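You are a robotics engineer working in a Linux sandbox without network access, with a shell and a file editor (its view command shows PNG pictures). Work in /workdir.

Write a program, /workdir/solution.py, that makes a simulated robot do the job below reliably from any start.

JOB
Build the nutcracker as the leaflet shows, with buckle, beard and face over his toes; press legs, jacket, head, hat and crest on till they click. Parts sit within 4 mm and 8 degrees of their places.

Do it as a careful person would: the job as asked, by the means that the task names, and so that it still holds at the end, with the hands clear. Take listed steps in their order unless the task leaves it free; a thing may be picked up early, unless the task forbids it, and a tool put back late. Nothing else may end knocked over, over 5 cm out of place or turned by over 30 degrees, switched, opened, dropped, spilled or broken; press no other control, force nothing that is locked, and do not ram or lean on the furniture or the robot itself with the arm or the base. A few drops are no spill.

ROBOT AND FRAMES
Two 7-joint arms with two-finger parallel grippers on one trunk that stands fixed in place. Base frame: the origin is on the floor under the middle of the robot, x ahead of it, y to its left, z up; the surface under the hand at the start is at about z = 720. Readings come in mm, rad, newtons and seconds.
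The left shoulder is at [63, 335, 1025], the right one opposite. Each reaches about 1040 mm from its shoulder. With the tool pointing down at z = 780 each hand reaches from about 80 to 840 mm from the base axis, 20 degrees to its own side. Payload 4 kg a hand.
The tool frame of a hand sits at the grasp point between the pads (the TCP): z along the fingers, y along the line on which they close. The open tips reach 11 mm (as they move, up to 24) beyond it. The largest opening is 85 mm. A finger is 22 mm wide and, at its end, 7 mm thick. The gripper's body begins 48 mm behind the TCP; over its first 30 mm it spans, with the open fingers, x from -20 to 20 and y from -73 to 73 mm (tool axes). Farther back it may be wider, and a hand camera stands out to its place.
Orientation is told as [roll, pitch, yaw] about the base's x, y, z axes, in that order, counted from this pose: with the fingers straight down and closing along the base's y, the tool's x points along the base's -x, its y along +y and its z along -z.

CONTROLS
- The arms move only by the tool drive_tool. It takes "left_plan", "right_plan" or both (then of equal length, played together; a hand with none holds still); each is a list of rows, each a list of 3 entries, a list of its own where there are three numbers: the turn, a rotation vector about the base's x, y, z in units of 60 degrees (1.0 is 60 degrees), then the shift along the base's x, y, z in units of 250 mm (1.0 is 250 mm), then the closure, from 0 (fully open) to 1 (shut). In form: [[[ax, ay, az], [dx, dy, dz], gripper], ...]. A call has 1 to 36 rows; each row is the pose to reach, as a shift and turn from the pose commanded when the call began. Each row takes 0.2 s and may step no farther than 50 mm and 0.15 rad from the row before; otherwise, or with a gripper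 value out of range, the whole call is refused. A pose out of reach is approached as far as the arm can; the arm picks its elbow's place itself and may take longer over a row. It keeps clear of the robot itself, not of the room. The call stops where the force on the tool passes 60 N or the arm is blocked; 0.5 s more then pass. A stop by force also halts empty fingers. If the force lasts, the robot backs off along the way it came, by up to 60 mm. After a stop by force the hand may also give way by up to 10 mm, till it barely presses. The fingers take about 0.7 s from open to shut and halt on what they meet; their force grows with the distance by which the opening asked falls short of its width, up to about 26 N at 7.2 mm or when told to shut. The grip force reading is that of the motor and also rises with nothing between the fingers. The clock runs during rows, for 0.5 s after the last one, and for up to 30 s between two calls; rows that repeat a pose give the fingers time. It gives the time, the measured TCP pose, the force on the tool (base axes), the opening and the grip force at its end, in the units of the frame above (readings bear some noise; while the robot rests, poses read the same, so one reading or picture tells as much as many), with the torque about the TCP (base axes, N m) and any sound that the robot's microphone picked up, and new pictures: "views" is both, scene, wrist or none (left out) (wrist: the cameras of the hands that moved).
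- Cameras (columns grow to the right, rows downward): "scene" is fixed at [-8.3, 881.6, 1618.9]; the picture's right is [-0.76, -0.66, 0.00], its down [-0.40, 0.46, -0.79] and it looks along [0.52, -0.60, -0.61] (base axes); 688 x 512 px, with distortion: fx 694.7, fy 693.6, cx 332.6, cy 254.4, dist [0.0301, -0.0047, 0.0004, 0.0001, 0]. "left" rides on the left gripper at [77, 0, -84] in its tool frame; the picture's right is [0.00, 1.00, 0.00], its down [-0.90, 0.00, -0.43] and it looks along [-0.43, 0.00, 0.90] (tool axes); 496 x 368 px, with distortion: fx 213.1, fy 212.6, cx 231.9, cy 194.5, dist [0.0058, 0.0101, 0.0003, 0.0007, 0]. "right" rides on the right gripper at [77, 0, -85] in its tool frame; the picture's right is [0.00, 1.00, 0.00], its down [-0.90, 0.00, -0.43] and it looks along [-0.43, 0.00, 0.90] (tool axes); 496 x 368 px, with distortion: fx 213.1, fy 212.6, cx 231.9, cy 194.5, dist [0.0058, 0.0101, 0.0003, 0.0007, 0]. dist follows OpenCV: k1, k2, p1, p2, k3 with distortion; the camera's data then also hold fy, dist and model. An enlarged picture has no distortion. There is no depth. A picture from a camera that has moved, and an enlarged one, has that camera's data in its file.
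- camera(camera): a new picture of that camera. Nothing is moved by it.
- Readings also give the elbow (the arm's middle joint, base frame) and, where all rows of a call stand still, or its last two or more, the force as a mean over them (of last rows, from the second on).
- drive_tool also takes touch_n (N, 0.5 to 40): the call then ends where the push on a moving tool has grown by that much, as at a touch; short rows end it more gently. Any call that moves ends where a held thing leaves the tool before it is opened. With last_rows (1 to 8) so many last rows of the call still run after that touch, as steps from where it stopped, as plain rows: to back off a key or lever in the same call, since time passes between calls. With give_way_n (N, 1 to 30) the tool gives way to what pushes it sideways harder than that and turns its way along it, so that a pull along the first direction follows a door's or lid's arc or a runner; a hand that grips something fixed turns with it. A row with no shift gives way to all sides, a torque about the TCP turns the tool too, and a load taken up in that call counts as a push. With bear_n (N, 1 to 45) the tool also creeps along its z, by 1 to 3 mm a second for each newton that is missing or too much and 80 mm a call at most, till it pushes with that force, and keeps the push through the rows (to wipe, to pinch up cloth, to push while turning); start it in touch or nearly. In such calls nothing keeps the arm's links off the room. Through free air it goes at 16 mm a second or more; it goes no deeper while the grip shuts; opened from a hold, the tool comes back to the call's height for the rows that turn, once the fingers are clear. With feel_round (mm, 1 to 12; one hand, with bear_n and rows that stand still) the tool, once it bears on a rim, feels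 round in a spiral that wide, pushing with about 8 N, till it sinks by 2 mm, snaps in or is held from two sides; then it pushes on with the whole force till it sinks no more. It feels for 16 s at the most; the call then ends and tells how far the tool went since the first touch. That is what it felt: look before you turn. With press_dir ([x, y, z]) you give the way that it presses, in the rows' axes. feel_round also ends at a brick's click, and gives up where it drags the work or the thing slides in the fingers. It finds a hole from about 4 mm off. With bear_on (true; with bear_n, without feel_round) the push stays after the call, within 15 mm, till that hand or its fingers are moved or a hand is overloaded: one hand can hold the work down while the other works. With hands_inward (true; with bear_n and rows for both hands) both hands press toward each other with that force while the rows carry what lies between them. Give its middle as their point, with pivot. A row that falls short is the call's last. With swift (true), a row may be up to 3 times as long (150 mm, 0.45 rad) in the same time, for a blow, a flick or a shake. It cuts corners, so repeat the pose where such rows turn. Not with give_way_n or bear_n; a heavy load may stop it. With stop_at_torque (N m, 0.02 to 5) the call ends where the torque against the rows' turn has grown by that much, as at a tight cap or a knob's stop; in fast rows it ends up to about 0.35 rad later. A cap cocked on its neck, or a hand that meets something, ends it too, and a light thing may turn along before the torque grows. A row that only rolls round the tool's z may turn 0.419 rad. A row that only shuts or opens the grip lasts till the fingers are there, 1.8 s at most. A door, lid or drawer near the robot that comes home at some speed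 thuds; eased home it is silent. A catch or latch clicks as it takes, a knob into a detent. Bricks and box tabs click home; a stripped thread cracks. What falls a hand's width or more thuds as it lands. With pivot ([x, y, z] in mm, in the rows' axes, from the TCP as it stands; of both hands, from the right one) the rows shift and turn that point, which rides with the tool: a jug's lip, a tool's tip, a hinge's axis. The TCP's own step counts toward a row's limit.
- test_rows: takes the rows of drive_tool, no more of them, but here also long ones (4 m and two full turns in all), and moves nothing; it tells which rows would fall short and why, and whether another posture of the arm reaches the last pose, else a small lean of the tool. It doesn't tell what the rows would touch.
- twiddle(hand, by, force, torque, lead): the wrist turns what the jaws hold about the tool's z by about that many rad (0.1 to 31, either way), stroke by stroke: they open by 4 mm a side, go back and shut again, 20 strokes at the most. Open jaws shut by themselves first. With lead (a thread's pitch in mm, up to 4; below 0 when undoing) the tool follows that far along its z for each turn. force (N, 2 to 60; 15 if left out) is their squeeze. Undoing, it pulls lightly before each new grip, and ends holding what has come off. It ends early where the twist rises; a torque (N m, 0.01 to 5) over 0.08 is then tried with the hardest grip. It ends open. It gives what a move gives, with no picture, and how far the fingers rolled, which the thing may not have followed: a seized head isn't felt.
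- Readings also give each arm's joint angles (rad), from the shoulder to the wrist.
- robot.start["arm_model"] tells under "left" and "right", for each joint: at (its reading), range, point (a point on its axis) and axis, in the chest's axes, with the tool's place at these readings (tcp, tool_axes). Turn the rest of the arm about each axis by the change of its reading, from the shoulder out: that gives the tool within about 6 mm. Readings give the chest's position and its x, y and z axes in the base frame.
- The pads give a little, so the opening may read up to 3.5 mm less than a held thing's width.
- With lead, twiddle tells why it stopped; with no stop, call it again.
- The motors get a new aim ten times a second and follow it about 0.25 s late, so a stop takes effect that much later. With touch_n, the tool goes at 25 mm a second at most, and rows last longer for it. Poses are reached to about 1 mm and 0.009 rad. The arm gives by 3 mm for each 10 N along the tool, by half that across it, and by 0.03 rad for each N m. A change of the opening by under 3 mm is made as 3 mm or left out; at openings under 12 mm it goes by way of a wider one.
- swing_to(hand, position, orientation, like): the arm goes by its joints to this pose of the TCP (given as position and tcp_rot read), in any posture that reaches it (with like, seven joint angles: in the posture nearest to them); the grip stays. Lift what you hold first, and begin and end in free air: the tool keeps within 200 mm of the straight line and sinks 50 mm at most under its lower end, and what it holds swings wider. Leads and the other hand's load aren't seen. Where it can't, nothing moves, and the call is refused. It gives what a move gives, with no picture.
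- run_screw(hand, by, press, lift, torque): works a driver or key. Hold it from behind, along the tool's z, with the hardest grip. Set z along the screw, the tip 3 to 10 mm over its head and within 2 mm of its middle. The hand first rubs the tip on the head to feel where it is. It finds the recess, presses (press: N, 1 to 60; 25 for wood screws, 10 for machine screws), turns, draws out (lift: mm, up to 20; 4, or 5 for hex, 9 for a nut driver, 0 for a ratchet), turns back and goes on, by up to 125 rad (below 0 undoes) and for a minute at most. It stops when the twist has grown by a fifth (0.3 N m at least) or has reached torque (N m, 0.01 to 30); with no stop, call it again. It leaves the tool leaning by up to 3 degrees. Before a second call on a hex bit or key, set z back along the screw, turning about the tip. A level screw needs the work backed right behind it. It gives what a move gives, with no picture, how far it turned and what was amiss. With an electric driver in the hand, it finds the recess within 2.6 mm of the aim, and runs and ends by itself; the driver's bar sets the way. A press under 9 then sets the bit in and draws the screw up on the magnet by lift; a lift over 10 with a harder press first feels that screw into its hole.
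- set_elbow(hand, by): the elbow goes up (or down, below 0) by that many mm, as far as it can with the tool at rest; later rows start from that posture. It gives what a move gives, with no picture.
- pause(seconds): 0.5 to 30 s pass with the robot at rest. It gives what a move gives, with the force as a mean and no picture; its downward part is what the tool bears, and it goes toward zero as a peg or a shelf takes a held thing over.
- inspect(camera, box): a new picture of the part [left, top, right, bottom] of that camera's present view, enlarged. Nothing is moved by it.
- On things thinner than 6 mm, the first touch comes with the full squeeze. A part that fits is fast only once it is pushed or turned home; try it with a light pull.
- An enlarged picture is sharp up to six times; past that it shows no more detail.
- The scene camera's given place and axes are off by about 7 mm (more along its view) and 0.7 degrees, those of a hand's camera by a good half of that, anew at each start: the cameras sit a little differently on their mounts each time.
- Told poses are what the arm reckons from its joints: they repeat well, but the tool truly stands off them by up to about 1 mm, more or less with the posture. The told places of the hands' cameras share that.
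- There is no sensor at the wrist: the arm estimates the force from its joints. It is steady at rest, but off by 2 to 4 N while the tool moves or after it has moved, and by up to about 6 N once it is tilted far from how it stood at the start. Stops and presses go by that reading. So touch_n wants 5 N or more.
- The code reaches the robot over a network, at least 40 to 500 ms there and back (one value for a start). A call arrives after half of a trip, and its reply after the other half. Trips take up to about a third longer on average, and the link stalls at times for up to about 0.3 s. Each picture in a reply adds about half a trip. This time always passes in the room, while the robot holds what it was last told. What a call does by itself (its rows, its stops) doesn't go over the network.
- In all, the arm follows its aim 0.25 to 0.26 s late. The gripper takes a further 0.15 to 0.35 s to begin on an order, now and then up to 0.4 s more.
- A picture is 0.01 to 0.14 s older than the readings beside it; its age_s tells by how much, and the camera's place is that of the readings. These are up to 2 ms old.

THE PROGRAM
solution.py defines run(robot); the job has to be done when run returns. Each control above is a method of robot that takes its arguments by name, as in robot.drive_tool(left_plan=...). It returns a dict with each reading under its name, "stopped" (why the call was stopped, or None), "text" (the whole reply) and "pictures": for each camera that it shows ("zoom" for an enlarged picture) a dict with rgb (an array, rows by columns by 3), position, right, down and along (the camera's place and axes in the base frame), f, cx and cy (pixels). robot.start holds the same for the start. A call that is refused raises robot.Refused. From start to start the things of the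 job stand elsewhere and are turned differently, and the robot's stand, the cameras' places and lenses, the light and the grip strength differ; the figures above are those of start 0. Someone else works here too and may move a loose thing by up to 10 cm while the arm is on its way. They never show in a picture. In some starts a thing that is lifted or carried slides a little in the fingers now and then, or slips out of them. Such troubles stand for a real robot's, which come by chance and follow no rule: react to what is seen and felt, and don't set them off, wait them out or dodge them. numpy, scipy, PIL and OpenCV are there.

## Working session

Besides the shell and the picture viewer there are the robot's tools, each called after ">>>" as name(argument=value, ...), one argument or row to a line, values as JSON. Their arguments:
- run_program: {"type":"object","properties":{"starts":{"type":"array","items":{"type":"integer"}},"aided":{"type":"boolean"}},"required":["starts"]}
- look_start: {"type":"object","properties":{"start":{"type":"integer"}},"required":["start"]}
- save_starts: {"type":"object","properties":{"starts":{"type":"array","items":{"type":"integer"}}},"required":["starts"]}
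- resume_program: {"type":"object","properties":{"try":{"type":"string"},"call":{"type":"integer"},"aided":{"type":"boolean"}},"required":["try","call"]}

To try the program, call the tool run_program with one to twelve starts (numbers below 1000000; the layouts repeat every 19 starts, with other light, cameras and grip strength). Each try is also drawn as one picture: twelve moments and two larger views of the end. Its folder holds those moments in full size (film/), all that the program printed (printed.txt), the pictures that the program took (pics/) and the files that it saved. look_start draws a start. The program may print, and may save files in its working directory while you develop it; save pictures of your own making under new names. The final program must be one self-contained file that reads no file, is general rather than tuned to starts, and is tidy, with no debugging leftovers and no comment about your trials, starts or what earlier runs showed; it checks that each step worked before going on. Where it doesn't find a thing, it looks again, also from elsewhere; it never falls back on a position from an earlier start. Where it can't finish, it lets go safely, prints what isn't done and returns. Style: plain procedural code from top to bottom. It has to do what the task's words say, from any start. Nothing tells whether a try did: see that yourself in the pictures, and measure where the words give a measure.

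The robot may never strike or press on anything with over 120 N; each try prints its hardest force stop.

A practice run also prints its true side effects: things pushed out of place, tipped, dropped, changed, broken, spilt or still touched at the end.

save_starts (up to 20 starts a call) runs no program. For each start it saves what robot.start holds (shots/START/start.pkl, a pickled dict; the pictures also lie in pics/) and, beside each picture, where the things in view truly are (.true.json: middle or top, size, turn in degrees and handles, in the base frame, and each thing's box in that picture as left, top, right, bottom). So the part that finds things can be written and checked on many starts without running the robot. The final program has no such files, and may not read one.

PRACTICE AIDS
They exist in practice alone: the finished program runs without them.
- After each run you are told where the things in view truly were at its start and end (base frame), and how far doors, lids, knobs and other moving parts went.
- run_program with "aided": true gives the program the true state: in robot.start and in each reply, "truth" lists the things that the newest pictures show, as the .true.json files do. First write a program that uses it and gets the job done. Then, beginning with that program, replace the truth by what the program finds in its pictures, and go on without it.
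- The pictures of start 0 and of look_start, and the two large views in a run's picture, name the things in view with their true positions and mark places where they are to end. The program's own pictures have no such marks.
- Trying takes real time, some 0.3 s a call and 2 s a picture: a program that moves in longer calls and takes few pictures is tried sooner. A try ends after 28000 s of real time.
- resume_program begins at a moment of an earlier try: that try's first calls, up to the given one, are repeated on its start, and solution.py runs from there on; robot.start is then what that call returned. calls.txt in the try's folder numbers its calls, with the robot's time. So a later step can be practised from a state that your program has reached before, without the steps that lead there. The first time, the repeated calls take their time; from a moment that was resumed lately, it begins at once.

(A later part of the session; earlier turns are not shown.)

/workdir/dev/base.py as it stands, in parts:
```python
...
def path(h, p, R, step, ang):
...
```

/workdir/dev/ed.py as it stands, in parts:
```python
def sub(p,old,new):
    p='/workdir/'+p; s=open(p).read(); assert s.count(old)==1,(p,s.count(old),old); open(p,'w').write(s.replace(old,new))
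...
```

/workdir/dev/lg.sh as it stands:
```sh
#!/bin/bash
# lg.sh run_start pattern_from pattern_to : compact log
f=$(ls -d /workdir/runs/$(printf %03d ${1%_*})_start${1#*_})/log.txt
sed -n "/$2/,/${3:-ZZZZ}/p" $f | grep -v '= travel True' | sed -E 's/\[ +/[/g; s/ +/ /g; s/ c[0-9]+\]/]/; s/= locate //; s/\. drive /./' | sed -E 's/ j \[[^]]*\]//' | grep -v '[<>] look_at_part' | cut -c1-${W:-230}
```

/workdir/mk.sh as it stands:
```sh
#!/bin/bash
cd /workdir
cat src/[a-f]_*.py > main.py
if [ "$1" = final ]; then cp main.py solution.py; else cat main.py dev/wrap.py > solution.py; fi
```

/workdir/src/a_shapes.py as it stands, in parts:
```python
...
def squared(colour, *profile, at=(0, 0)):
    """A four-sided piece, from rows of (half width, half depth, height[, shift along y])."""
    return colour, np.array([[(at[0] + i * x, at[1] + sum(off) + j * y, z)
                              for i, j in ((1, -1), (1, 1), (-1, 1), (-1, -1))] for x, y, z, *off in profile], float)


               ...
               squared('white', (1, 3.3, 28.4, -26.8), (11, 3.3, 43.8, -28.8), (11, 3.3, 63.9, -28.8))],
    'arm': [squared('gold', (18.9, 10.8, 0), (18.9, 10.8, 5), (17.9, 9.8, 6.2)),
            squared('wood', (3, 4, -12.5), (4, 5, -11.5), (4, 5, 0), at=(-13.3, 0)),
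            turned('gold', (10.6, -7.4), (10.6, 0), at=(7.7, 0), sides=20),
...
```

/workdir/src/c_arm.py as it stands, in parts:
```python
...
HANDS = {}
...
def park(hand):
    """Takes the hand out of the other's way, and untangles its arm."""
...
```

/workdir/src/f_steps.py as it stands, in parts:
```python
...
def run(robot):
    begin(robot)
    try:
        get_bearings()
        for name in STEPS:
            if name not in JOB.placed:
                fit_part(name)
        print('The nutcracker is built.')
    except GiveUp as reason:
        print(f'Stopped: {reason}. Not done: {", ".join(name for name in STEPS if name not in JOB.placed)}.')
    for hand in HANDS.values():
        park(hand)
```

```bash
cd /workdir && cat dev/ed.py && python3 - <<'E'
import sys; sys.path.insert(0,'dev')
from ed import *
sub('src/a_shapes.py',"""    'arm': [squared('gold', (18.9, 10.8, 0), (18.9, 10.8, 5), (17.9, 9.8, 6.2)),
""","""    'arm': [squared('gold', (18.4, 10.4, 0), (18.9, 10.9, 1), (18.9, 10.9, 4.2), (18.6, 10.6, 5.2), (17.9, 9.9, 5.9),
                    (16.9, 8.9, 6.2)),
""")
sub('src/f_steps.py',"""    for hand in HANDS.values():
        park(hand)
""","""    for hand in HANDS.values():
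        try:
            park(hand)
        except GiveUp as reason:
            print(f'Stopped: {reason}.')
""")
E
./mk.sh && cat layouts.txt | head -60
```

```text
def sub(p,old,new):
    p='/workdir/'+p; s=open(p).read(); assert s.count(old)==1,(p,s.count(old),old); open(p,'w').write(s.replace(old,new))
def cut(p,a,b,new):
    p='/workdir/'+p; s=open(p).read(); i=s.index(a); j=s.index(b,i) if b else len(s); open(p,'w').write(s[:i]+new+s[j:])
START 0 [533.6, 395.8, 981.1] [532.6, -106.3, 1002.0] [-0.1, -0.0, 1024.7] [  -8.3  881.6 1618.9]
    booted leg [592.0, 309.0, 780.0] [26.0, 26.0, 79.0] -97.0 0 [741.0, 820.0]
    booted leg [652.0, 302.0, 780.0] [26.0, 26.0, 79.0] -97.0 0 [741.0, 820.0]
    braided jacket [641.0, -351.0, 747.0] [56.0, 75.0, 77.0] 136.0 86 [714.0, 780.0]
    buckled belt [693.0, 403.0, 746.0] [52.0, 55.0, 11.0] -97.0 0 [741.0, 752.0]
    coat skirt [625.0, -17.0, 746.0] [57.0, 57.0, 51.0] 1.0 0 [720.0, 771.0]
    hat crest [584.0, -220.0, 729.0] [19.0, 19.0, 28.0] -123.0 88 [719.0, 739.0]
    nutcracker leaflet [860.0, -41.0, 853.0] [420.0, 193.0, 265.0] -91.0 0 [720.0, 985.0]
    nutcracker parts board [684.0, 359.0, 775.0] [170.0, 230.0, 110.0] -97.0 0 [720.0, 830.0]
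    nutcracker plinth [642.0, 133.0, 738.0] [130.0, 94.0, 37.0] 151.0 0 [720.0, 757.0]
    painted head [761.0, -334.0, 746.0] [48.0, 55.0, 53.0] -55.0 0 [720.0, 773.0]
    parade staff [634.0, 405.0, 810.0] [18.0, 18.0, 171.0] -97.0 0 [725.0, 896.0]
    sleeved arm [754.0, 318.0, 795.0] [38.0, 22.0, 83.0] -97.0 3 [753.0, 838.0]
    sleeved arm [762.0, 381.0, 795.0] [38.0, 22.0, 83.0] 83.0 3 [753.0, 838.0]
    tall hat [676.0, -111.0, 744.0] [56.0, 56.0, 49.0] 117.0 0 [720.0, 769.0]
START 1 [555.2, 408.6, 985.2] [456.4, -55.2, 973.7] [0.0, -0.0, 1024.7] [-343.9 1696.6 2024.2]
    booted leg [588.0, 375.0, 780.0] [26.0, 26.0, 79.0] -83.0 0 [741.0, 820.0]
    booted leg [648.0, 383.0, 780.0] [26.0, 26.0, 79.0] -83.0 0 [741.0, 820.0]
    braided jacket [875.0, -240.0, 747.0] [56.0, 75.0, 77.0] -23.0 86 [714.0, 780.0]
    buckled belt [664.0, 490.0, 746.0] [52.0, 55.0, 11.0] -83.0 0 [741.0, 752.0]
    coat skirt [694.0, -16.0, 746.0] [57.0, 57.0, 51.0] 64.0 0 [720.0, 771.0]
    hat crest [759.0, -179.0, 729.0] [19.0, 19.0, 28.0] -132.0 88 [719.0, 739.0]
    nutcracker parts board [665.0, 445.0, 775.0] [170.0, 230.0, 110.0] -83.0 0 [720.0, 830.0]
    nutcracker plinth [658.0, 146.0, 738.0] [130.0, 94.0, 37.0] -90.0 0 [720.0, 757.0]
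    painted head [595.0, -302.0, 746.0] [48.0, 55.0, 53.0] 147.0 0 [720.0, 773.0]
    parade staff [606.0, 478.0, 810.0] [18.0, 18.0, 171.0] -83.0 0 [725.0, 896.0]
    sleeved arm [736.0, 486.0, 795.0] [38.0, 22.0, 83.0] 97.0 3 [753.0, 838.0]
    sleeved arm [744.0, 423.0, 795.0] [38.0, 22.0, 83.0] -83.0 3 [753.0, 838.0]
    tall hat [594.0, -20.0, 744.0] [56.0, 56.0, 49.0] 95.0 0 [720.0, 769.0]
START 2 [486.1, 241.8, 1028.1] [506.3, -197.7, 1026.5] [-0.1, 0.2, 1024.9] [ -31.9  862.2 2119.4]
    booted leg [634.0, 191.0, 780.0] [26.0, 26.0, 79.0] -70.0 0 [741.0, 820.0]
    booted leg [690.0, 211.0, 780.0] [26.0, 26.0, 79.0] -70.0 0 [741.0, 820.0]
    braided jacket [791.0, -387.0, 747.0] [56.0, 75.0, 77.0] 75.0 86 [714.0, 780.0]
    buckled belt [681.0, 320.0, 746.0] [52.0, 55.0, 11.0] -70.0 0 [741.0, 752.0]
    coat skirt [670.0, -231.0, 746.0] [57.0, 57.0, 51.0] 24.0 0 [720.0, 771.0]
    hat crest [605.0, -466.0, 729.0] [19.0, 19.0, 28.0] -8.0 88 [719.0, 739.0]
    nutcracker leaflet [850.0, -78.0, 853.0] [420.0, 193.0, 265.0] -91.0 0 [720.0, 985.0]
    nutcracker parts board [693.0, 276.0, 775.0] [170.0, 230.0, 110.0] -70.0 0 [720.0, 830.0]
    nutcracker plinth [649.0, -31.0, 738.0] [130.0, 94.0, 37.0] 141.0 0 [720.0, 757.0]
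    painted head [603.0, -345.0, 746.0] [48.0, 55.0, 53.0] -59.0 0 [720.0, 773.0]
    parade staff [628.0, 295.0, 810.0] [18.0, 18.0, 171.0] -70.0 0 [725.0, 896.0]
    sleeved arm [752.0, 331.0, 795.0] [38.0, 22.0, 83.0] 110.0 3 [753.0, 838.0]
    sleeved arm [774.0, 272.0, 795.0] [38.0, 22.0, 83.0] -70.0 3 [753.0, 838.0]
    tall hat [687.0, -443.0, 744.0] [56.0, 56.0, 49.0] 168.0 0 [720.0, 769.0]
START 3 [485.3, 245.2, 1056.3] [444.0, -120.2, 1055.7] [-0.0, -0.1, 1024.9] [ 278.4 -688.  1393. ]
    booted leg [634.0, 268.0, 780.0] [26.0, 26.0, 79.0] -96.0 0 [741.0, 820.0]
    booted leg [693.0, 261.0, 780.0] [26.0, 26.0, 79.0] -96.0 0 [741.0, 820.0]
    braided jacket [577.0, -205.0, 758.0] [56.0, 75.0, 77.0] -90.0 0 [720.0, 797.0]
    buckled belt [733.0, 363.0, 746.0] [52.0, 55.0, 11.0] -96.0 0 [741.0, 752.0]
    coat skirt [643.0, -105.0, 746.0] [57.0, 57.0, 51.0] 15.0 0 [720.0, 771.0]
    hat crest [608.0, -292.0, 729.0] [19.0, 19.0, 28.0] -170.0 88 [719.0, 739.0]
    nutcracker parts board [725.0, 318.0, 775.0] [170.0, 230.0, 110.0] -96.0 0 [720.0, 830.0]
    nutcracker plinth [640.0, 36.0, 738.0] [130.0, 94.0, 37.0] 61.0 0 [720.0, 757.0]
    painted head [669.0, -366.0, 746.0] [48.0, 55.0, 53.0] -129.0 0 [720.0, 773.0]
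    parade staff [674.0, 364.0, 810.0] [18.0, 18.0, 171.0] -96.0 0 [725.0, 896.0]
    sleeved arm [796.0, 279.0, 795.0] [38.0, 22.0, 83.0] -96.0 3 [753.0, 838.0]
    sleeved arm [803.0, 342.0, 795.0] [38.0, 22.0, 83.0] 84.0 3 [753.0, 838.0]
    tall hat [778.0, -337.0, 744.0] [56.0, 56.0, 49.0] -108.0 0 [720.0, 769.0]
START 4 [456.3, 295.1, 1060.9] [537.3, -79.0, 1000.0] [-0.1, -0.0, 1024.8] [ 268.4  720.  1428.5]
    booted leg [604.0, 344.0, 780.0] [26.0, 26.0, 79.0] -85.0 0 [741.0, 820.0]
```

>>> run_program(
  starts=[0,3,1],
  aided=true,
)

```text
start 0: the program ran to its end; ended at 949 s after 614 calls; force stops 0; side effects: none; picture: runs/018_start0/film.png
truly, at the start (base frame, mm): nutcracker plinth middle [642.0, 133.0, 738.0], turned 151.0 degrees; coat skirt middle [625.0, -17.0, 746.0], turned 1.0 degrees; buckled belt middle [693.0, 403.0, 746.0], turned -97.0 degrees; sleeved arm middle [754.0, 318.0, 795.0], turned -97.0 degrees; sleeved arm middle [762.0, 381.0, 795.0], turned 83.0 degrees; parade staff middle [634.0, 405.0, 810.0], turned -97.0 degrees; booted leg middle [592.0, 309.0, 780.0], turned -97.0 degrees; booted leg middle [652.0, 302.0, 780.0], turned -97.0 degrees; braided jacket middle [641.0, -351.0, 747.0], turned 136.0 degrees; painted head middle [761.0, -334.0, 746.0], turned -55.0 degrees; tall hat middle [676.0, -111.0, 744.0], turned 117.0 degrees; hat crest middle [584.0, -220.0, 729.0], turned -123.0 degrees; nutcracker parts board middle [684.0, 359.0, 775.0], turned -97.0 degrees; nutcracker leaflet middle [860.0, -41.0, 853.0], turned -91.0 degrees
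truly, at the end (base frame, mm): nutcracker plinth middle [642.0, 133.0, 738.0], turned 151.0 degrees; coat skirt middle [622.0, 62.0, 768.0], turned 168.0 degrees; buckled belt middle [620.0, 54.0, 767.0], turned 168.0 degrees; sleeved arm middle [581.0, 32.0, 756.0], turned 170.0 degrees; sleeved arm middle [649.0, 17.0, 759.0], turned -16.0 degrees; parade staff middle [634.0, 405.0, 810.0], turned -97.0 degrees; booted leg middle [629.0, 140.0, 784.0], turned 0.0 degrees; booted leg middle [655.0, 126.0, 784.0], turned 163.0 degrees; braided jacket middle [612.0, 13.0, 752.0], turned 168.0 degrees; painted head middle [600.0, -42.0, 753.0], turned 167.0 degrees; tall hat middle [591.0, -81.0, 748.0], turned 168.0 degrees; hat crest middle [584.0, -110.0, 747.0], turned -10.0 degrees; nutcracker parts board middle [684.0, 359.0, 775.0], turned -97.0 degrees
Stopped: the crest would not go on. Not done: crest, staff.

start 3: the program ran to its end; ended at 1519 s after 893 calls; force stops 0; side effects: nc skirt on the floor; nc belt on the floor; nc jacket on the floor; nc arm0 is still touched; picture: runs/018_start3/film.png
truly, at the start (base frame, mm): nutcracker plinth middle [640.0, 36.0, 738.0], turned 61.0 degrees; coat skirt middle [643.0, -105.0, 746.0], turned 15.0 degrees; buckled belt middle [733.0, 363.0, 746.0], turned -96.0 degrees; sleeved arm middle [796.0, 279.0, 795.0], turned -96.0 degrees; sleeved arm middle [803.0, 342.0, 795.0], turned 84.0 degrees; parade staff middle [674.0, 364.0, 810.0], turned -96.0 degrees; booted leg middle [634.0, 268.0, 780.0], turned -96.0 degrees; booted leg middle [693.0, 261.0, 780.0], turned -96.0 degrees; braided jacket middle [577.0, -205.0, 758.0], turned -90.0 degrees; painted head middle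 [669.0, -366.0, 746.0], turned -129.0 degrees; tall hat middle [778.0, -337.0, 744.0], turned -108.0 degrees; hat crest middle [608.0, -292.0, 729.0], turned -170.0 degrees; nutcracker parts board middle [725.0, 318.0, 775.0], turned -96.0 degrees
truly, at the end (base frame, mm): nutcracker plinth middle [640.0, 36.0, 738.0], turned 61.0 degrees; coat skirt middle [340.0, 902.0, 29.0], turned -160.0 degrees; buckled belt middle [344.0, 895.0, 29.0], turned -160.0 degrees; sleeved arm middle [417.0, 600.0, 949.0], turned 0.0 degrees; sleeved arm middle [803.0, 342.0, 795.0], turned 84.0 degrees; parade staff middle [674.0, 364.0, 810.0], turned -96.0 degrees; booted leg middle [647.0, 48.0, 784.0], turned -88.0 degrees; booted leg middle [633.0, 23.0, 784.0], turned 136.0 degrees; braided jacket middle [354.0, 852.0, 25.0], turned -160.0 degrees; painted head middle [669.0, -366.0, 746.0], turned -129.0 degrees; tall hat middle [778.0, -337.0, 744.0], turned -108.0 degrees; hat crest middle [608.0, -292.0, 729.0], turned -170.0 degrees
Stopped: the arm 1 would not go on. Not done: arm 1, arm 2, head, hat, crest, staff.

start 1: the program ran to its end; ended at 770 s after 426 calls; force stops 0; side effects: none; picture: runs/018_start1/film.png
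truly, at the start (base frame, mm): nutcracker plinth middle [658.0, 146.0, 738.0], turned -90.0 degrees; coat skirt middle [694.0, -16.0, 746.0], turned 64.0 degrees; buckled belt middle [664.0, 490.0, 746.0], turned -83.0 degrees; sleeved arm middle [744.0, 423.0, 795.0], turned -83.0 degrees; sleeved arm middle [736.0, 486.0, 795.0], turned 97.0 degrees; parade staff middle [606.0, 478.0, 810.0], turned -83.0 degrees; booted leg middle [588.0, 375.0, 780.0], turned -83.0 degrees; booted leg middle [648.0, 383.0, 780.0], turned -83.0 degrees; braided jacket middle [875.0, -240.0, 747.0], turned -23.0 degrees; painted head middle [595.0, -302.0, 746.0], turned 147.0 degrees; tall hat middle [594.0, -20.0, 744.0], turned 95.0 degrees; hat crest middle [759.0, -179.0, 729.0], turned -132.0 degrees; nutcracker parts board middle [665.0, 445.0, 775.0], turned -83.0 degrees
truly, at the end (base frame, mm): nutcracker plinth middle [658.0, 146.0, 738.0], turned -90.0 degrees; coat skirt middle [657.0, 147.0, 838.0], turned 90.0 degrees; buckled belt middle [656.0, 146.0, 846.0], turned -89.0 degrees; sleeved arm middle [658.0, 178.0, 874.0], turned 89.0 degrees; sleeved arm middle [657.0, 115.0, 874.0], turned -91.0 degrees; parade staff middle [606.0, 478.0, 810.0], turned -83.0 degrees; booted leg middle [658.0, 132.0, 784.0], turned -176.0 degrees; booted leg middle [658.0, 161.0, 784.0], turned 90.0 degrees; braided jacket middle [662.0, 147.0, 890.0], turned -91.0 degrees; painted head middle [595.0, -302.0, 746.0], turned 147.0 degrees; tall hat middle [594.0, -20.0, 744.0], turned 95.0 degrees; hat crest middle [759.0, -179.0, 729.0], turned -132.0 degrees; nutcracker parts board middle [665.0, 445.0, 775.0], turned -83.0 degrees
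The jacket slipped out of the right hand.
Stopped: the head would not go on. Not done: head, hat, crest, staff.
```

```bash
cd /workdir && for r in 18_0 18_3 18_1; do echo == $r; W=110 dev/lg.sh $r '' | grep -E 'fit_part|< put_on|sits_right [A-Z]|lose|search_for|slipped' | head -70; done
```

```text
== 18_0
== 18_3
== 18_1sed: -e expression #1, char 0: no previous regular expression
sed: -e expression #1, char 0: no previous regular expression
sed: -e expression #1, char 0: no previous regular expression
```

View /workdir/runs/018_start0/film.png

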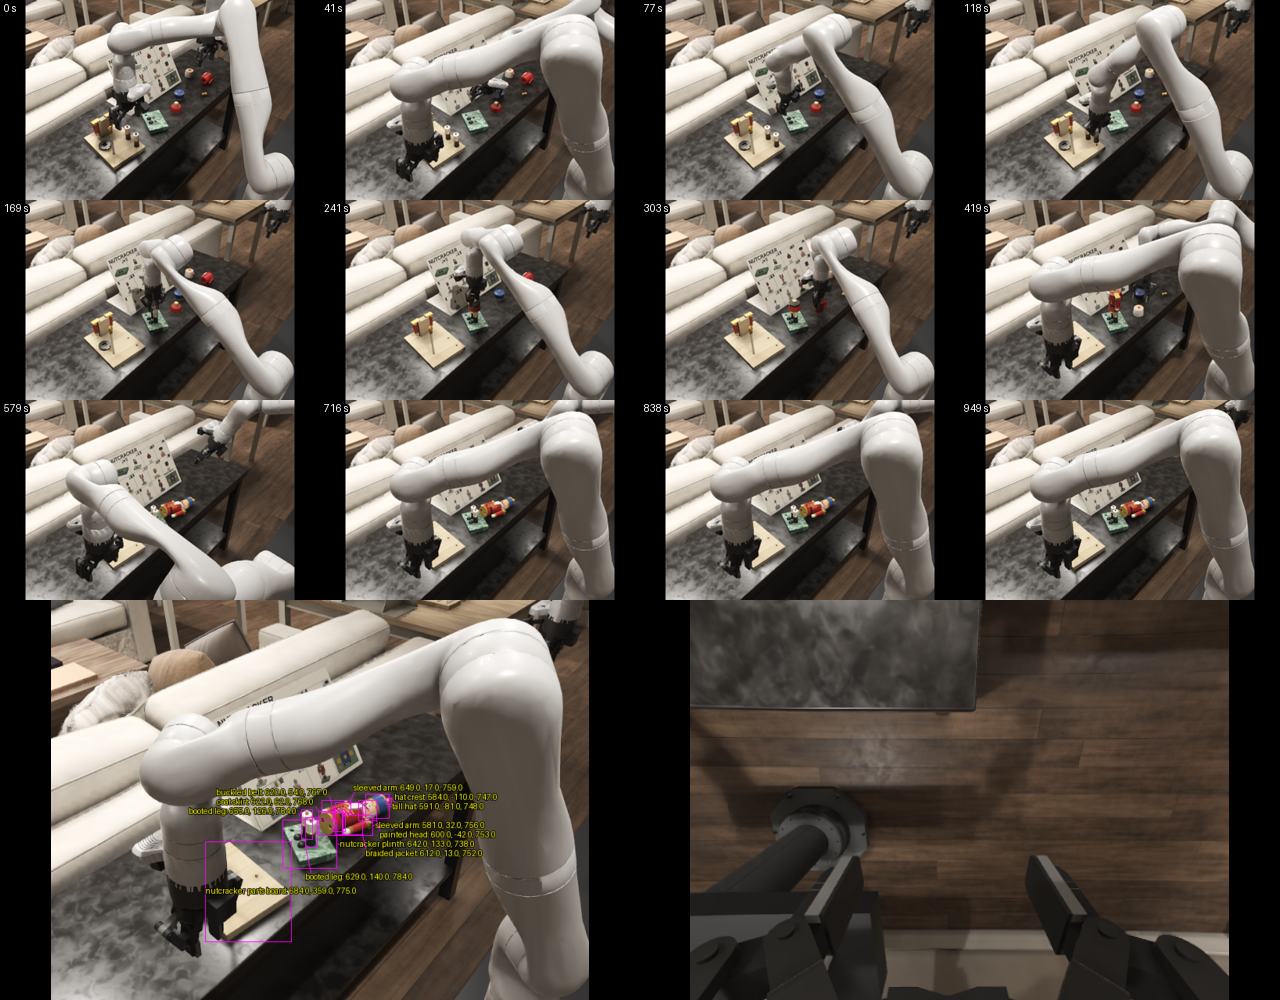

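```bash
cd /workdir && W=170 dev/lg.sh 18_0 'fit_part crest' | head -60
```

```text
[337 t525] > fit_part crest
[337 t525] = plan crest right w18.9 lean0 tilt 2 at [586.4 -216.4 749.3] goal 20 end [643.5 131.6 998.7][0. 0. 91.2]
[337 t525] > take crest
[337 t525] > park left
[339 t525] .l 9 [430.3 599.1 999.9] F [-0.4 1.1 0.4] gap 68.7 
[341 t531] .r 10 [585.9 -218.8 814.2] F [0.6 -1.5 0.4] gap 32.5 
[342 t535] f125 p106 crest q0.88 e0.85 c0.92 n3 [576.8 -231.2 728.9]zyz[56.7 87.9 -17. ] ERR [0.5 0.6 0.4] yaw 0 tilt 88/88
[342 t535] f126 p106 crest q0.88 e0.86 c0.92 n39 [576.8 -231.2 728.9]zyz[56.7 87.9 -17.1] ERR [0.5 0.6 0.4] yaw 0 tilt 88/88
[343 t535] .r 16 {'touch_n': 10} [586.4 -217.8 749.4] F [0.1 -0.3 -0.6] gap 32.5 
[344 t539] f127 p107 crest q0.91 e0.91 c0.91 n3 [576.6 -231.3 729. ]zyz[56.7 87.9 -15.7] ERR [0.4 0.5 0.5] yaw -0 tilt 88/88
[345 t539] .r 1 [586.5 -217.7 749.5] F [0.2 -0.3 -0.6] gap 18.8 
[346 t541] .r 6 [587. -217. 777.6] F [0.1 -0.8 -0.5] gap 18.8 
[347 t543] f128 p108 crest q0.88 e0.92 c0.84 n1 [577.4 -231.3 756.8]zyz[55.8 87.8 -13.8] ERR [0.3 0.4 0.4] yaw -0 tilt 88/88
[347 t543] = look_at_load True hold [-18. -0.1 -20.1]zyz[-1. 90. -14.8]
[347 t543] = plan crest right w18.8 lean0 tilt 90 at [643.4 111.5 1016.6] goal 19 end [643.5 131.6 998.7][0. 0. 76.2]
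[347 t543] > put_on right crest
[349 t543] .r 14 [643.7 111.4 1092.2] F [0.9 0.8 0.2] gap 18.8 
[350 t547] f129 p109 plinth+ q0.93 e0.95 c0.91 n3 [642.1 133.3 720.9][0. -0. 151.3] ERR [0.1 0.4 1.4] yaw 0 tilt 0/0
[350 t547] = measure_figure [642.3 133.3 1000. ][0.2 0.1 76.4]
[352 t547] .r 5 [641.8 113.1 1034.1] F [0.4 1.7 2.2] gap 18.8 
[353 t550] f130 p110 crest q0.89 e0.95 c0.81 n1 [641.4 133.1 1016.5][0.3 0.3 76.2] ERR [-0.5 0.1 0.7] yaw 0 tilt 0/0
[353 t550] = look_at_load True hold [-17.5 0.3 -20. ]zyz[-1.3 90.1 -14.8]
[354 t550] .r 2 [643. 113.5 1030.7] F [-1.7 1. 1.8] gap 18.8 
[355 t551] .r 7 {'touch_n': 8} [643.1 113.3 1018.8] F [1. 0.1 4.3] gap 18.8 
[356 t553] .r 8 {'bear_n': 22} [642. 115.3 1010.7] F [-1. 0.2 18.6] gap 18.3 ['heard: snap']
[357 t555] .r 1 [642. 115.2 1010.7] F [-0.1 1. 1.6] gap 33.1 
[358 t557] .r 6 [643.3 47.5 1006.4] F [-3.3 -0.3 16.1] gap 33.6 
[358 t559] < put_on home
[358 t559] > sits_right right crest
[359 t559] f131 p111 crest q0.00 e0.00 c0.00 n1 [642.1 133.3 1003.9][0. 0. 76.3] ERR [-0.9 73.3 11.1] yaw 0 tilt 0/22
[359 t559] < sits_right False
[359 t559] = plan crest left w18.9 lean0 tilt 12 at [639. 133.3 1036.5] goal 22 end [642.1 133.3 999.9][0. 0. 121.3]
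[359 t559] > take crest
[359 t559] > park right
[361 t559] .r 12 [431. -599. 987.5] F [-0.3 -1.1 -1.2] gap 33.1 ['heard: thud']
[363 t564] .l 9 [625.7 133.2 1100.5] F [-1.1 -0.7 0. ] gap 32.8 
[364 t567] f132 p112 crest q0.24 e0.39 c0.11 n3 [650.9 122.6 1003.9][0. -0. 73.8] ERR [66.9 232.6 271.1] yaw -0 tilt 0/92
[364 t567] f133 p112 crest q0.00 e0.00 c0.00 n40 [639.2 156.2 753. ]zyz[-130. 88.5 0. ] ERR [46.1 255.3 6.3] yaw -0 tilt 88/92
[364 t567] > search_for crest
[366 t567] .l 4 [539.2 80. 1024.7] F [0.6 0.8 0.2] gap 84.7 
[367 t570] > find crest
[368 t570] f134 p114 crest+ q0.59 e0.48 c0.79 n38 [556.5 -4.2 729. ]zyz[-15.6 88.7 -3.6] ERR [-13.9 102. -17.7] yaw -0 tilt 89/92
[369 t570] f135 p115 crest+ q0.58 e0.69 c0.44 n38 [629.2 48.9 729. ]zyz[-100.4 88.5 -7. ] ERR [42.6 145. -17.6] yaw -0 tilt 88/92
[370 t570] f136 p116 crest+ q0.43 e0.31 c0.69 n38 [640.9 -22.7 728.9]zyz[-25.6 88.3 0.1] ERR [69.6 81.2 -17.7] yaw 0 tilt 88/92
[371 t570] f137 p117 crest+ q0.60 e0.53 c0.72 n38 [583.3 -118.5 719.9][-0. -0. 2.1] ERR [-0.7 -8.5 -12.9] yaw 0 tilt 0/92
[371 t570] < find False
[371 t570] > park left
[373 t570] .l 10 [430.5 600.3 999.7] F [0.3 0.6 0.3] gap 84.7 
[375 t576] .r 10 [539.9 -79.6 1024.9] F [-1.3 -1.3 -1.1] gap 85.3 
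[376 t579] > find crest
[377 t579] f138 p119 crest+ q0.87 e0.81 c0.98 n38 [588.1 -97.5 729.2]zyz[-103.4 89.4 22.2] ERR [0.8 -1.3 -17.6] yaw 0 tilt 89/92
[377 t579] < find True
[377 t579] = plan crest left w18.9 lean0 tilt 7 at [581.5 -114.2 749.1] goal 9 end [642.1 133.3 999.9][0. 0. -73.7]
[377 t579] > take crest
[377 t579] > park right
[379 t579] .r 10 [430.5 -601.1 999.5] F [1.7 -0.9 -0.3] gap 85.3 
[381 t585] .l 17 [573.3 -111.1 813.8] F [-0.4 1.3 -0.4] gap 32.8 
[382 t590] f139 p120 crest q0.42 e0.32 c0.64 n3 [585.9 -107.1 729.2]zyz[-97.8 89.4 23.1] ERR [-0. -11.1 -17.6] yaw -0 tilt 89/92
[382 t590] f140 p120 crest q0.55 e0.45 c0.75 n40 [583.3 -119.8 720. ][-0. 0. -0.6] ERR [-0.6 -9.7 -12.8] yaw 0 tilt 0/92
[382 t590] > search_for crest
```

```bash
cd /workdir && for r in 18_0 18_3 18_1; do echo == $r; W=110 dev/lg.sh $r 'find' | grep -E 'fit_part|< put_on|< sits_right|> lose|> search_for|slipped' | tr '\n' ' ' | cut -c1-2200; echo; done
```

```text
== 18_0
[12 t9] > search_for leaflet [86 t84] > fit_part leg 1 [108 t139] < put_on home [109 t139] < sits_right True [109 t139] > fit_part leg 2 [130 t175] < put_on home [131 t175] < sits_right True [131 t175] > fit_part skirt [149 t208] < put_on home [150 t208] < sits_right True [150 t208] > fit_part belt [169 t244] < put_on home [170 t244] < sits_right True [170 t244] > fit_part jacket [211 t318] < put_on home [212 t318] < sits_right True [212 t318] > fit_part arm 1 [231 t348] < put_on home [232 t348] < sits_right True [232 t348] > fit_part arm 2 [253 t384] < put_on home [254 t384] < sits_right True [254 t384] > fit_part head [294 t458] < put_on blocked [304 t474] < put_on blocked [316 t493] < put_on home [317 t493] < sits_right True [317 t493] > fit_part hat [336 t525] < put_on home [337 t525] < sits_right True [337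 t525] > fit_part crest [358 t559] < put_on home [359 t559] < sits_right False [364 t567] > search_for crest [382 t590] > search_for crest [391 t604] > search_for crest [398 t613] > search_for crest [405 t622] > search_for crest [414 t637] > search_for crest [425 t659] > search_for crest [436 t680] > search_for crest [447 t699] > search_for crest [456 t713] > search_for crest [463 t722] > search_for crest [470 t731] > search_for crest [477 t739] > search_for crest [484 t748] > search_for crest [491 t756] > search_for crest [498 t765] > search_for crest [507 t779] > search_for crest [516 t795] > search_for crest [525 t809] > search_for crest [534 t825] > search_for crest [541 t834] > search_for crest [550 t849] > search_for crest [559 t863] > search_for crest [568 t877] > search_for crest [579 t898] > search_for crest [588 t912] > search_for crest [597 t926] > search_for crest [606 t940] > search_for crest 

== 18_3
[76 t90] > fit_part leg 1 [102 t150] < put_on home [103 t150] < sits_right True [103 t150] > fit_part leg 2 [122 t185] < put_on home [123 t185] < sits_right True [123 t185] > fit_part skirt [143 t222] < put_on home [144 t222] < sits_right True [144 t222] > fit_part belt [165 t265] < put_on home [166 t265] < sits_right True [166 t265] > fit_part jacket [190 t316] < put_on home [191 t316] < sits_right True [191 t316] > fit_part arm 1 [214 t359] < put_on home [215 t359] < sits_right False [227 t376] > search_for plinth [251 t419] > search_for plinth [276 t461] > search_for plinth [301 t504] > search_for plinth [326 t547] > search_for plinth [352 t592] > search_for plinth [377 t639] > search_for plinth [403 t685] > search_for plinth [428 t730] > search_for plinth [454 t776] > search_for plinth [478 t817] > search_for plinth [502 t858] > search_for plinth [526 t898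] > search_for plinth [552 t942] > search_for plinth [576 t982] > search_for plinth [600 t1023] > search_for plinth [625 t1065] > search_for plinth [650 t1108] > search_for plinth [675 t1150] > search_for plinth [699 t1192] > search_for plinth [723 t1232] > search_for plinth [747 t1273] > search_for plinth [771 t1314] > search_for plinth [796 t1356] > search_for plinth [819 t1395] > search_for plinth [844 t1437] > search_for plinth [868 t1478] > search_for plinth 

== 18_1
[75 t93] > fit_part leg 1 [94 t152] < put_on home [95 t152] < sits_right True [95 t152] > fit_part leg 2 [117 t196] < put_on home [118 t196] < sits_right True [118 t196] > fit_part skirt [136 t234] < put_on home [137 t234] < sits_right True [137 t234] > fit_part belt [155 t274] < put_on home [156 t274] < sits_right True [156 t274] > fit_part jacket [169 t308] > lose right The jacket slipped out of the right hand. [172 t313] > search_for jacket [197 t365] < put_on home [198 t365] < sits_right True [198 t365] > fit_part arm 1 [220 t408] < put_on home [221 t408] < sits_right True [221 t408] > fit_part arm 2 [241 t446] < put_on home [242 t446] < sits_right True [242 t446] > fit_part head 
```

```bash
cd /workdir && W=170 dev/lg.sh 18_3 'fit_part arm 1' | head -48
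```

```text
[191 t316] > fit_part arm 1
[191 t316] = plan arm 1 left w21.8 lean-8 tilt 9 at [793.4 270.9 843.6] goal 1 end [624.9 7.8 910. ][0. 0. -118.9]
[191 t316] > take arm 1
[191 t316] > park right
[193 t316] .r 13 [447. -537.7 1000.7] F [-1. -1.5 -0.2] gap 69.6 
[194 t321] .r 3 [430.2 -600.5 999.9] F [-1.1 -0.1 -1.1] gap 69.6 
[196 t322] .l 14 [784.1 268.4 908.1] F [-0.7 -0.3 0.2] gap 36.0 
[197 t326] f68 p63 arm q0.90 e0.90 c0.89 n3 [796.4 278.5 828.9][0.3 3.1 -96. ] ERR [0.7 1.4 -0.9] yaw 0 tilt 3/3
[198 t326] .l 17 {'touch_n': 10} [793.1 270.6 841.4] F [-1.5 -0.8 1.9] gap 36.0 
[199 t331] f69 p64 arm q0.93 e0.92 c0.93 n3 [795.6 278.1 829.8][0.7 3.6 -96.7] ERR [0.3 1.3 0. ] yaw -1 tilt 4/3
[200 t331] .l 2 [792.7 269.8 843.8] F [-1.6 -1. 1.1] gap 36.0 
[201 t332] .l 1 [792.7 269.8 843. ] F [-2.4 -1.7 1.9] gap 22.1 
[202 t334] .l 6 [792.4 269.7 871.3] F [-0.5 -1.2 0.8] gap 22.1 
[203 t336] f70 p65 arm q0.68 e0.57 c0.88 n4 [795.1 278.3 858.6][4.6 3.6 -95.8] ERR [-0.9 2.3 -1.1] yaw 0 tilt 6/8
[203 t336] f71 p65 arm q0.59 e0.51 c0.74 n340 [794.5 276.1 860.7][-2.4 -2.9 -97.4] ERR [-6.2 -3.4 0.9] yaw -1 tilt 4/8
[203 t336] f72 p65 arm q0.90 e0.88 c0.93 n96 [794.8 277.7 859.4][8.3 3.4 -97.3] ERR [1.1 1.1 -0.1] yaw -1 tilt 9/8
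[203 t336] = look_at_load True hold [7.5 0.4 -12.5][-0.3 -0.4 179.3]
[203 t336] = plan arm 1 left w22.1 lean0 tilt 0 at [621.7 1. 922.4] goal 1 end [624.9 7.8 910. ][0. 0. -118.9]
[203 t336] > put_on left arm 1
[205 t336] .l 15 [654.8 62.8 1021.8] F [-1.5 0.5 2.1] gap 22.1 
[206 t342] f73 p66 plinth+ q0.84 e0.79 c0.93 n3 [640.7 36.1 720.7][-0.2 0.1 60.9] ERR [0.7 0.2 1.2] yaw -0 tilt 0/0
[206 t342] = measure_figure [624.5 8. 909.7][0.4 -0.1 -119. ]
[208 t342] .l 12 [621.2 1.4 941.7] F [-0.7 -1.1 0.4] gap 22.1 
[209 t346] f74 p67 arm q0.83 e0.77 c0.94 n1 [624.7 8. 929.6][0.4 0.1 -119. ] ERR [0.9 0.9 -0.3] yaw -1 tilt 0/1
[209 t346] f75 p67 arm q0.83 e0.77 c0.94 n170 [624.6 7.6 930.1][0.3 0.2 -119.2] ERR [0.8 0.6 0.2] yaw -1 tilt 0/1
[209 t346] f76 p67 arm q0.85 e0.80 c0.94 n96 [623.5 8.3 930. ][-0.1 0.1 -115.7] ERR [-0.5 1.4 0.1] yaw 2 tilt 0/1
[209 t346] = look_at_load True hold [7.4 0.2 -12.2][-0.4 -0.4 179.4]
[210 t346] .l 2 [621.2 1.1 938.6] F [-0.3 -0.9 1.1] gap 22.1 
[211 t349] .l 9 {'touch_n': 8} [621.1 0.7 931.6] F [-0.7 0.7 3. ] gap 22.1 ["stopped in row 8 (left hand): the force on the tool changed by as much as was asked; the comm
[212 t351] .l 14 {'bear_n': 9} [621. 0.7 921.7] F [-1.9 -0.9 7.8] gap 22.1 
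[213 t355] .l 1 [620.8 0.9 921.6] F [-1.4 -0.3 0.4] gap 36.8 
[214 t357] .l 6 [619.5 1.2 981. ] F [-1.2 0.4 0.6] gap 36.8 
[214 t359] < put_on home
[214 t359] > sits_right left arm 1
[215 t359] f77 p68 arm q0.82 e0.84 c0.79 n1 [625.9 11.3 904. ][0.2 -1.4 -119.1] ERR [0.6 2.5 -4.8] yaw -0 tilt 1/4
[215 t359] < sits_right False
[215 t359] = plan arm 1 left w21.8 lean0 tilt 1 at [619.4 -0.3 923.1] goal 1 end [624.8 7.4 909.7][0. 0. -119.1]
[215 t359] > take arm 1
[217 t359] .l 3 [619.6 1.4 988.2] F [-2.3 -0.3 -0.5] gap 36.8 
[218 t361] f78 p69 arm q0.82 e0.83 c0.81 n3 [625.8 11.2 903.9][0.3 -1.1 -119.4] ERR [0.7 2.5 -5. ] yaw -0 tilt 1/4
[219 t361] .l 16 {'touch_n': 10} [619.3 -1. 922.8] F [-1. 0.4 1.3] gap 36.8 
[220 t366] f79 p70 arm q0.74 e0.67 c0.86 n3 [625.8 11. 905.6][0.2 -1.7 -119. ] ERR [0.4 2. -3.3] yaw 0 tilt 2/4
[221 t366] .l 2 [619.5 -0.6 925.2] F [-0.8 -0.3 -0.1] gap 36.8 
[222 t368] .l 1 [619.4 -0.6 925.1] F [-0.7 -0.5 -0.1] gap 22.1 
[223 t369] .l 6 [619.3 -0.4 953.1] F [-1. -0.5 -2. ] gap 22.1 
[224 t371] f80 p71 arm q0.76 e0.70 c0.86 n1 [625.3 11.7 933.9][0.2 -2.2 -119.3] ERR [-0.2 1.4 -2.9] yaw -0 tilt 2/4
[224 t371] f81 p71 arm q0.75 e0.68 c0.86 n170 [625.3 11.5 934.2][0.3 -2.3 -119.5] ERR [-0.3 1.2 -2.7] yaw -0 tilt 2/4
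[224 t371] f82 p71 arm q0.75 e0.67 c0.89 n96 [626.6 15.2 930.3][0.8 -1.6 -118.5] ERR [1.6 5.1 -6.6] yaw 0 tilt 2/4
```

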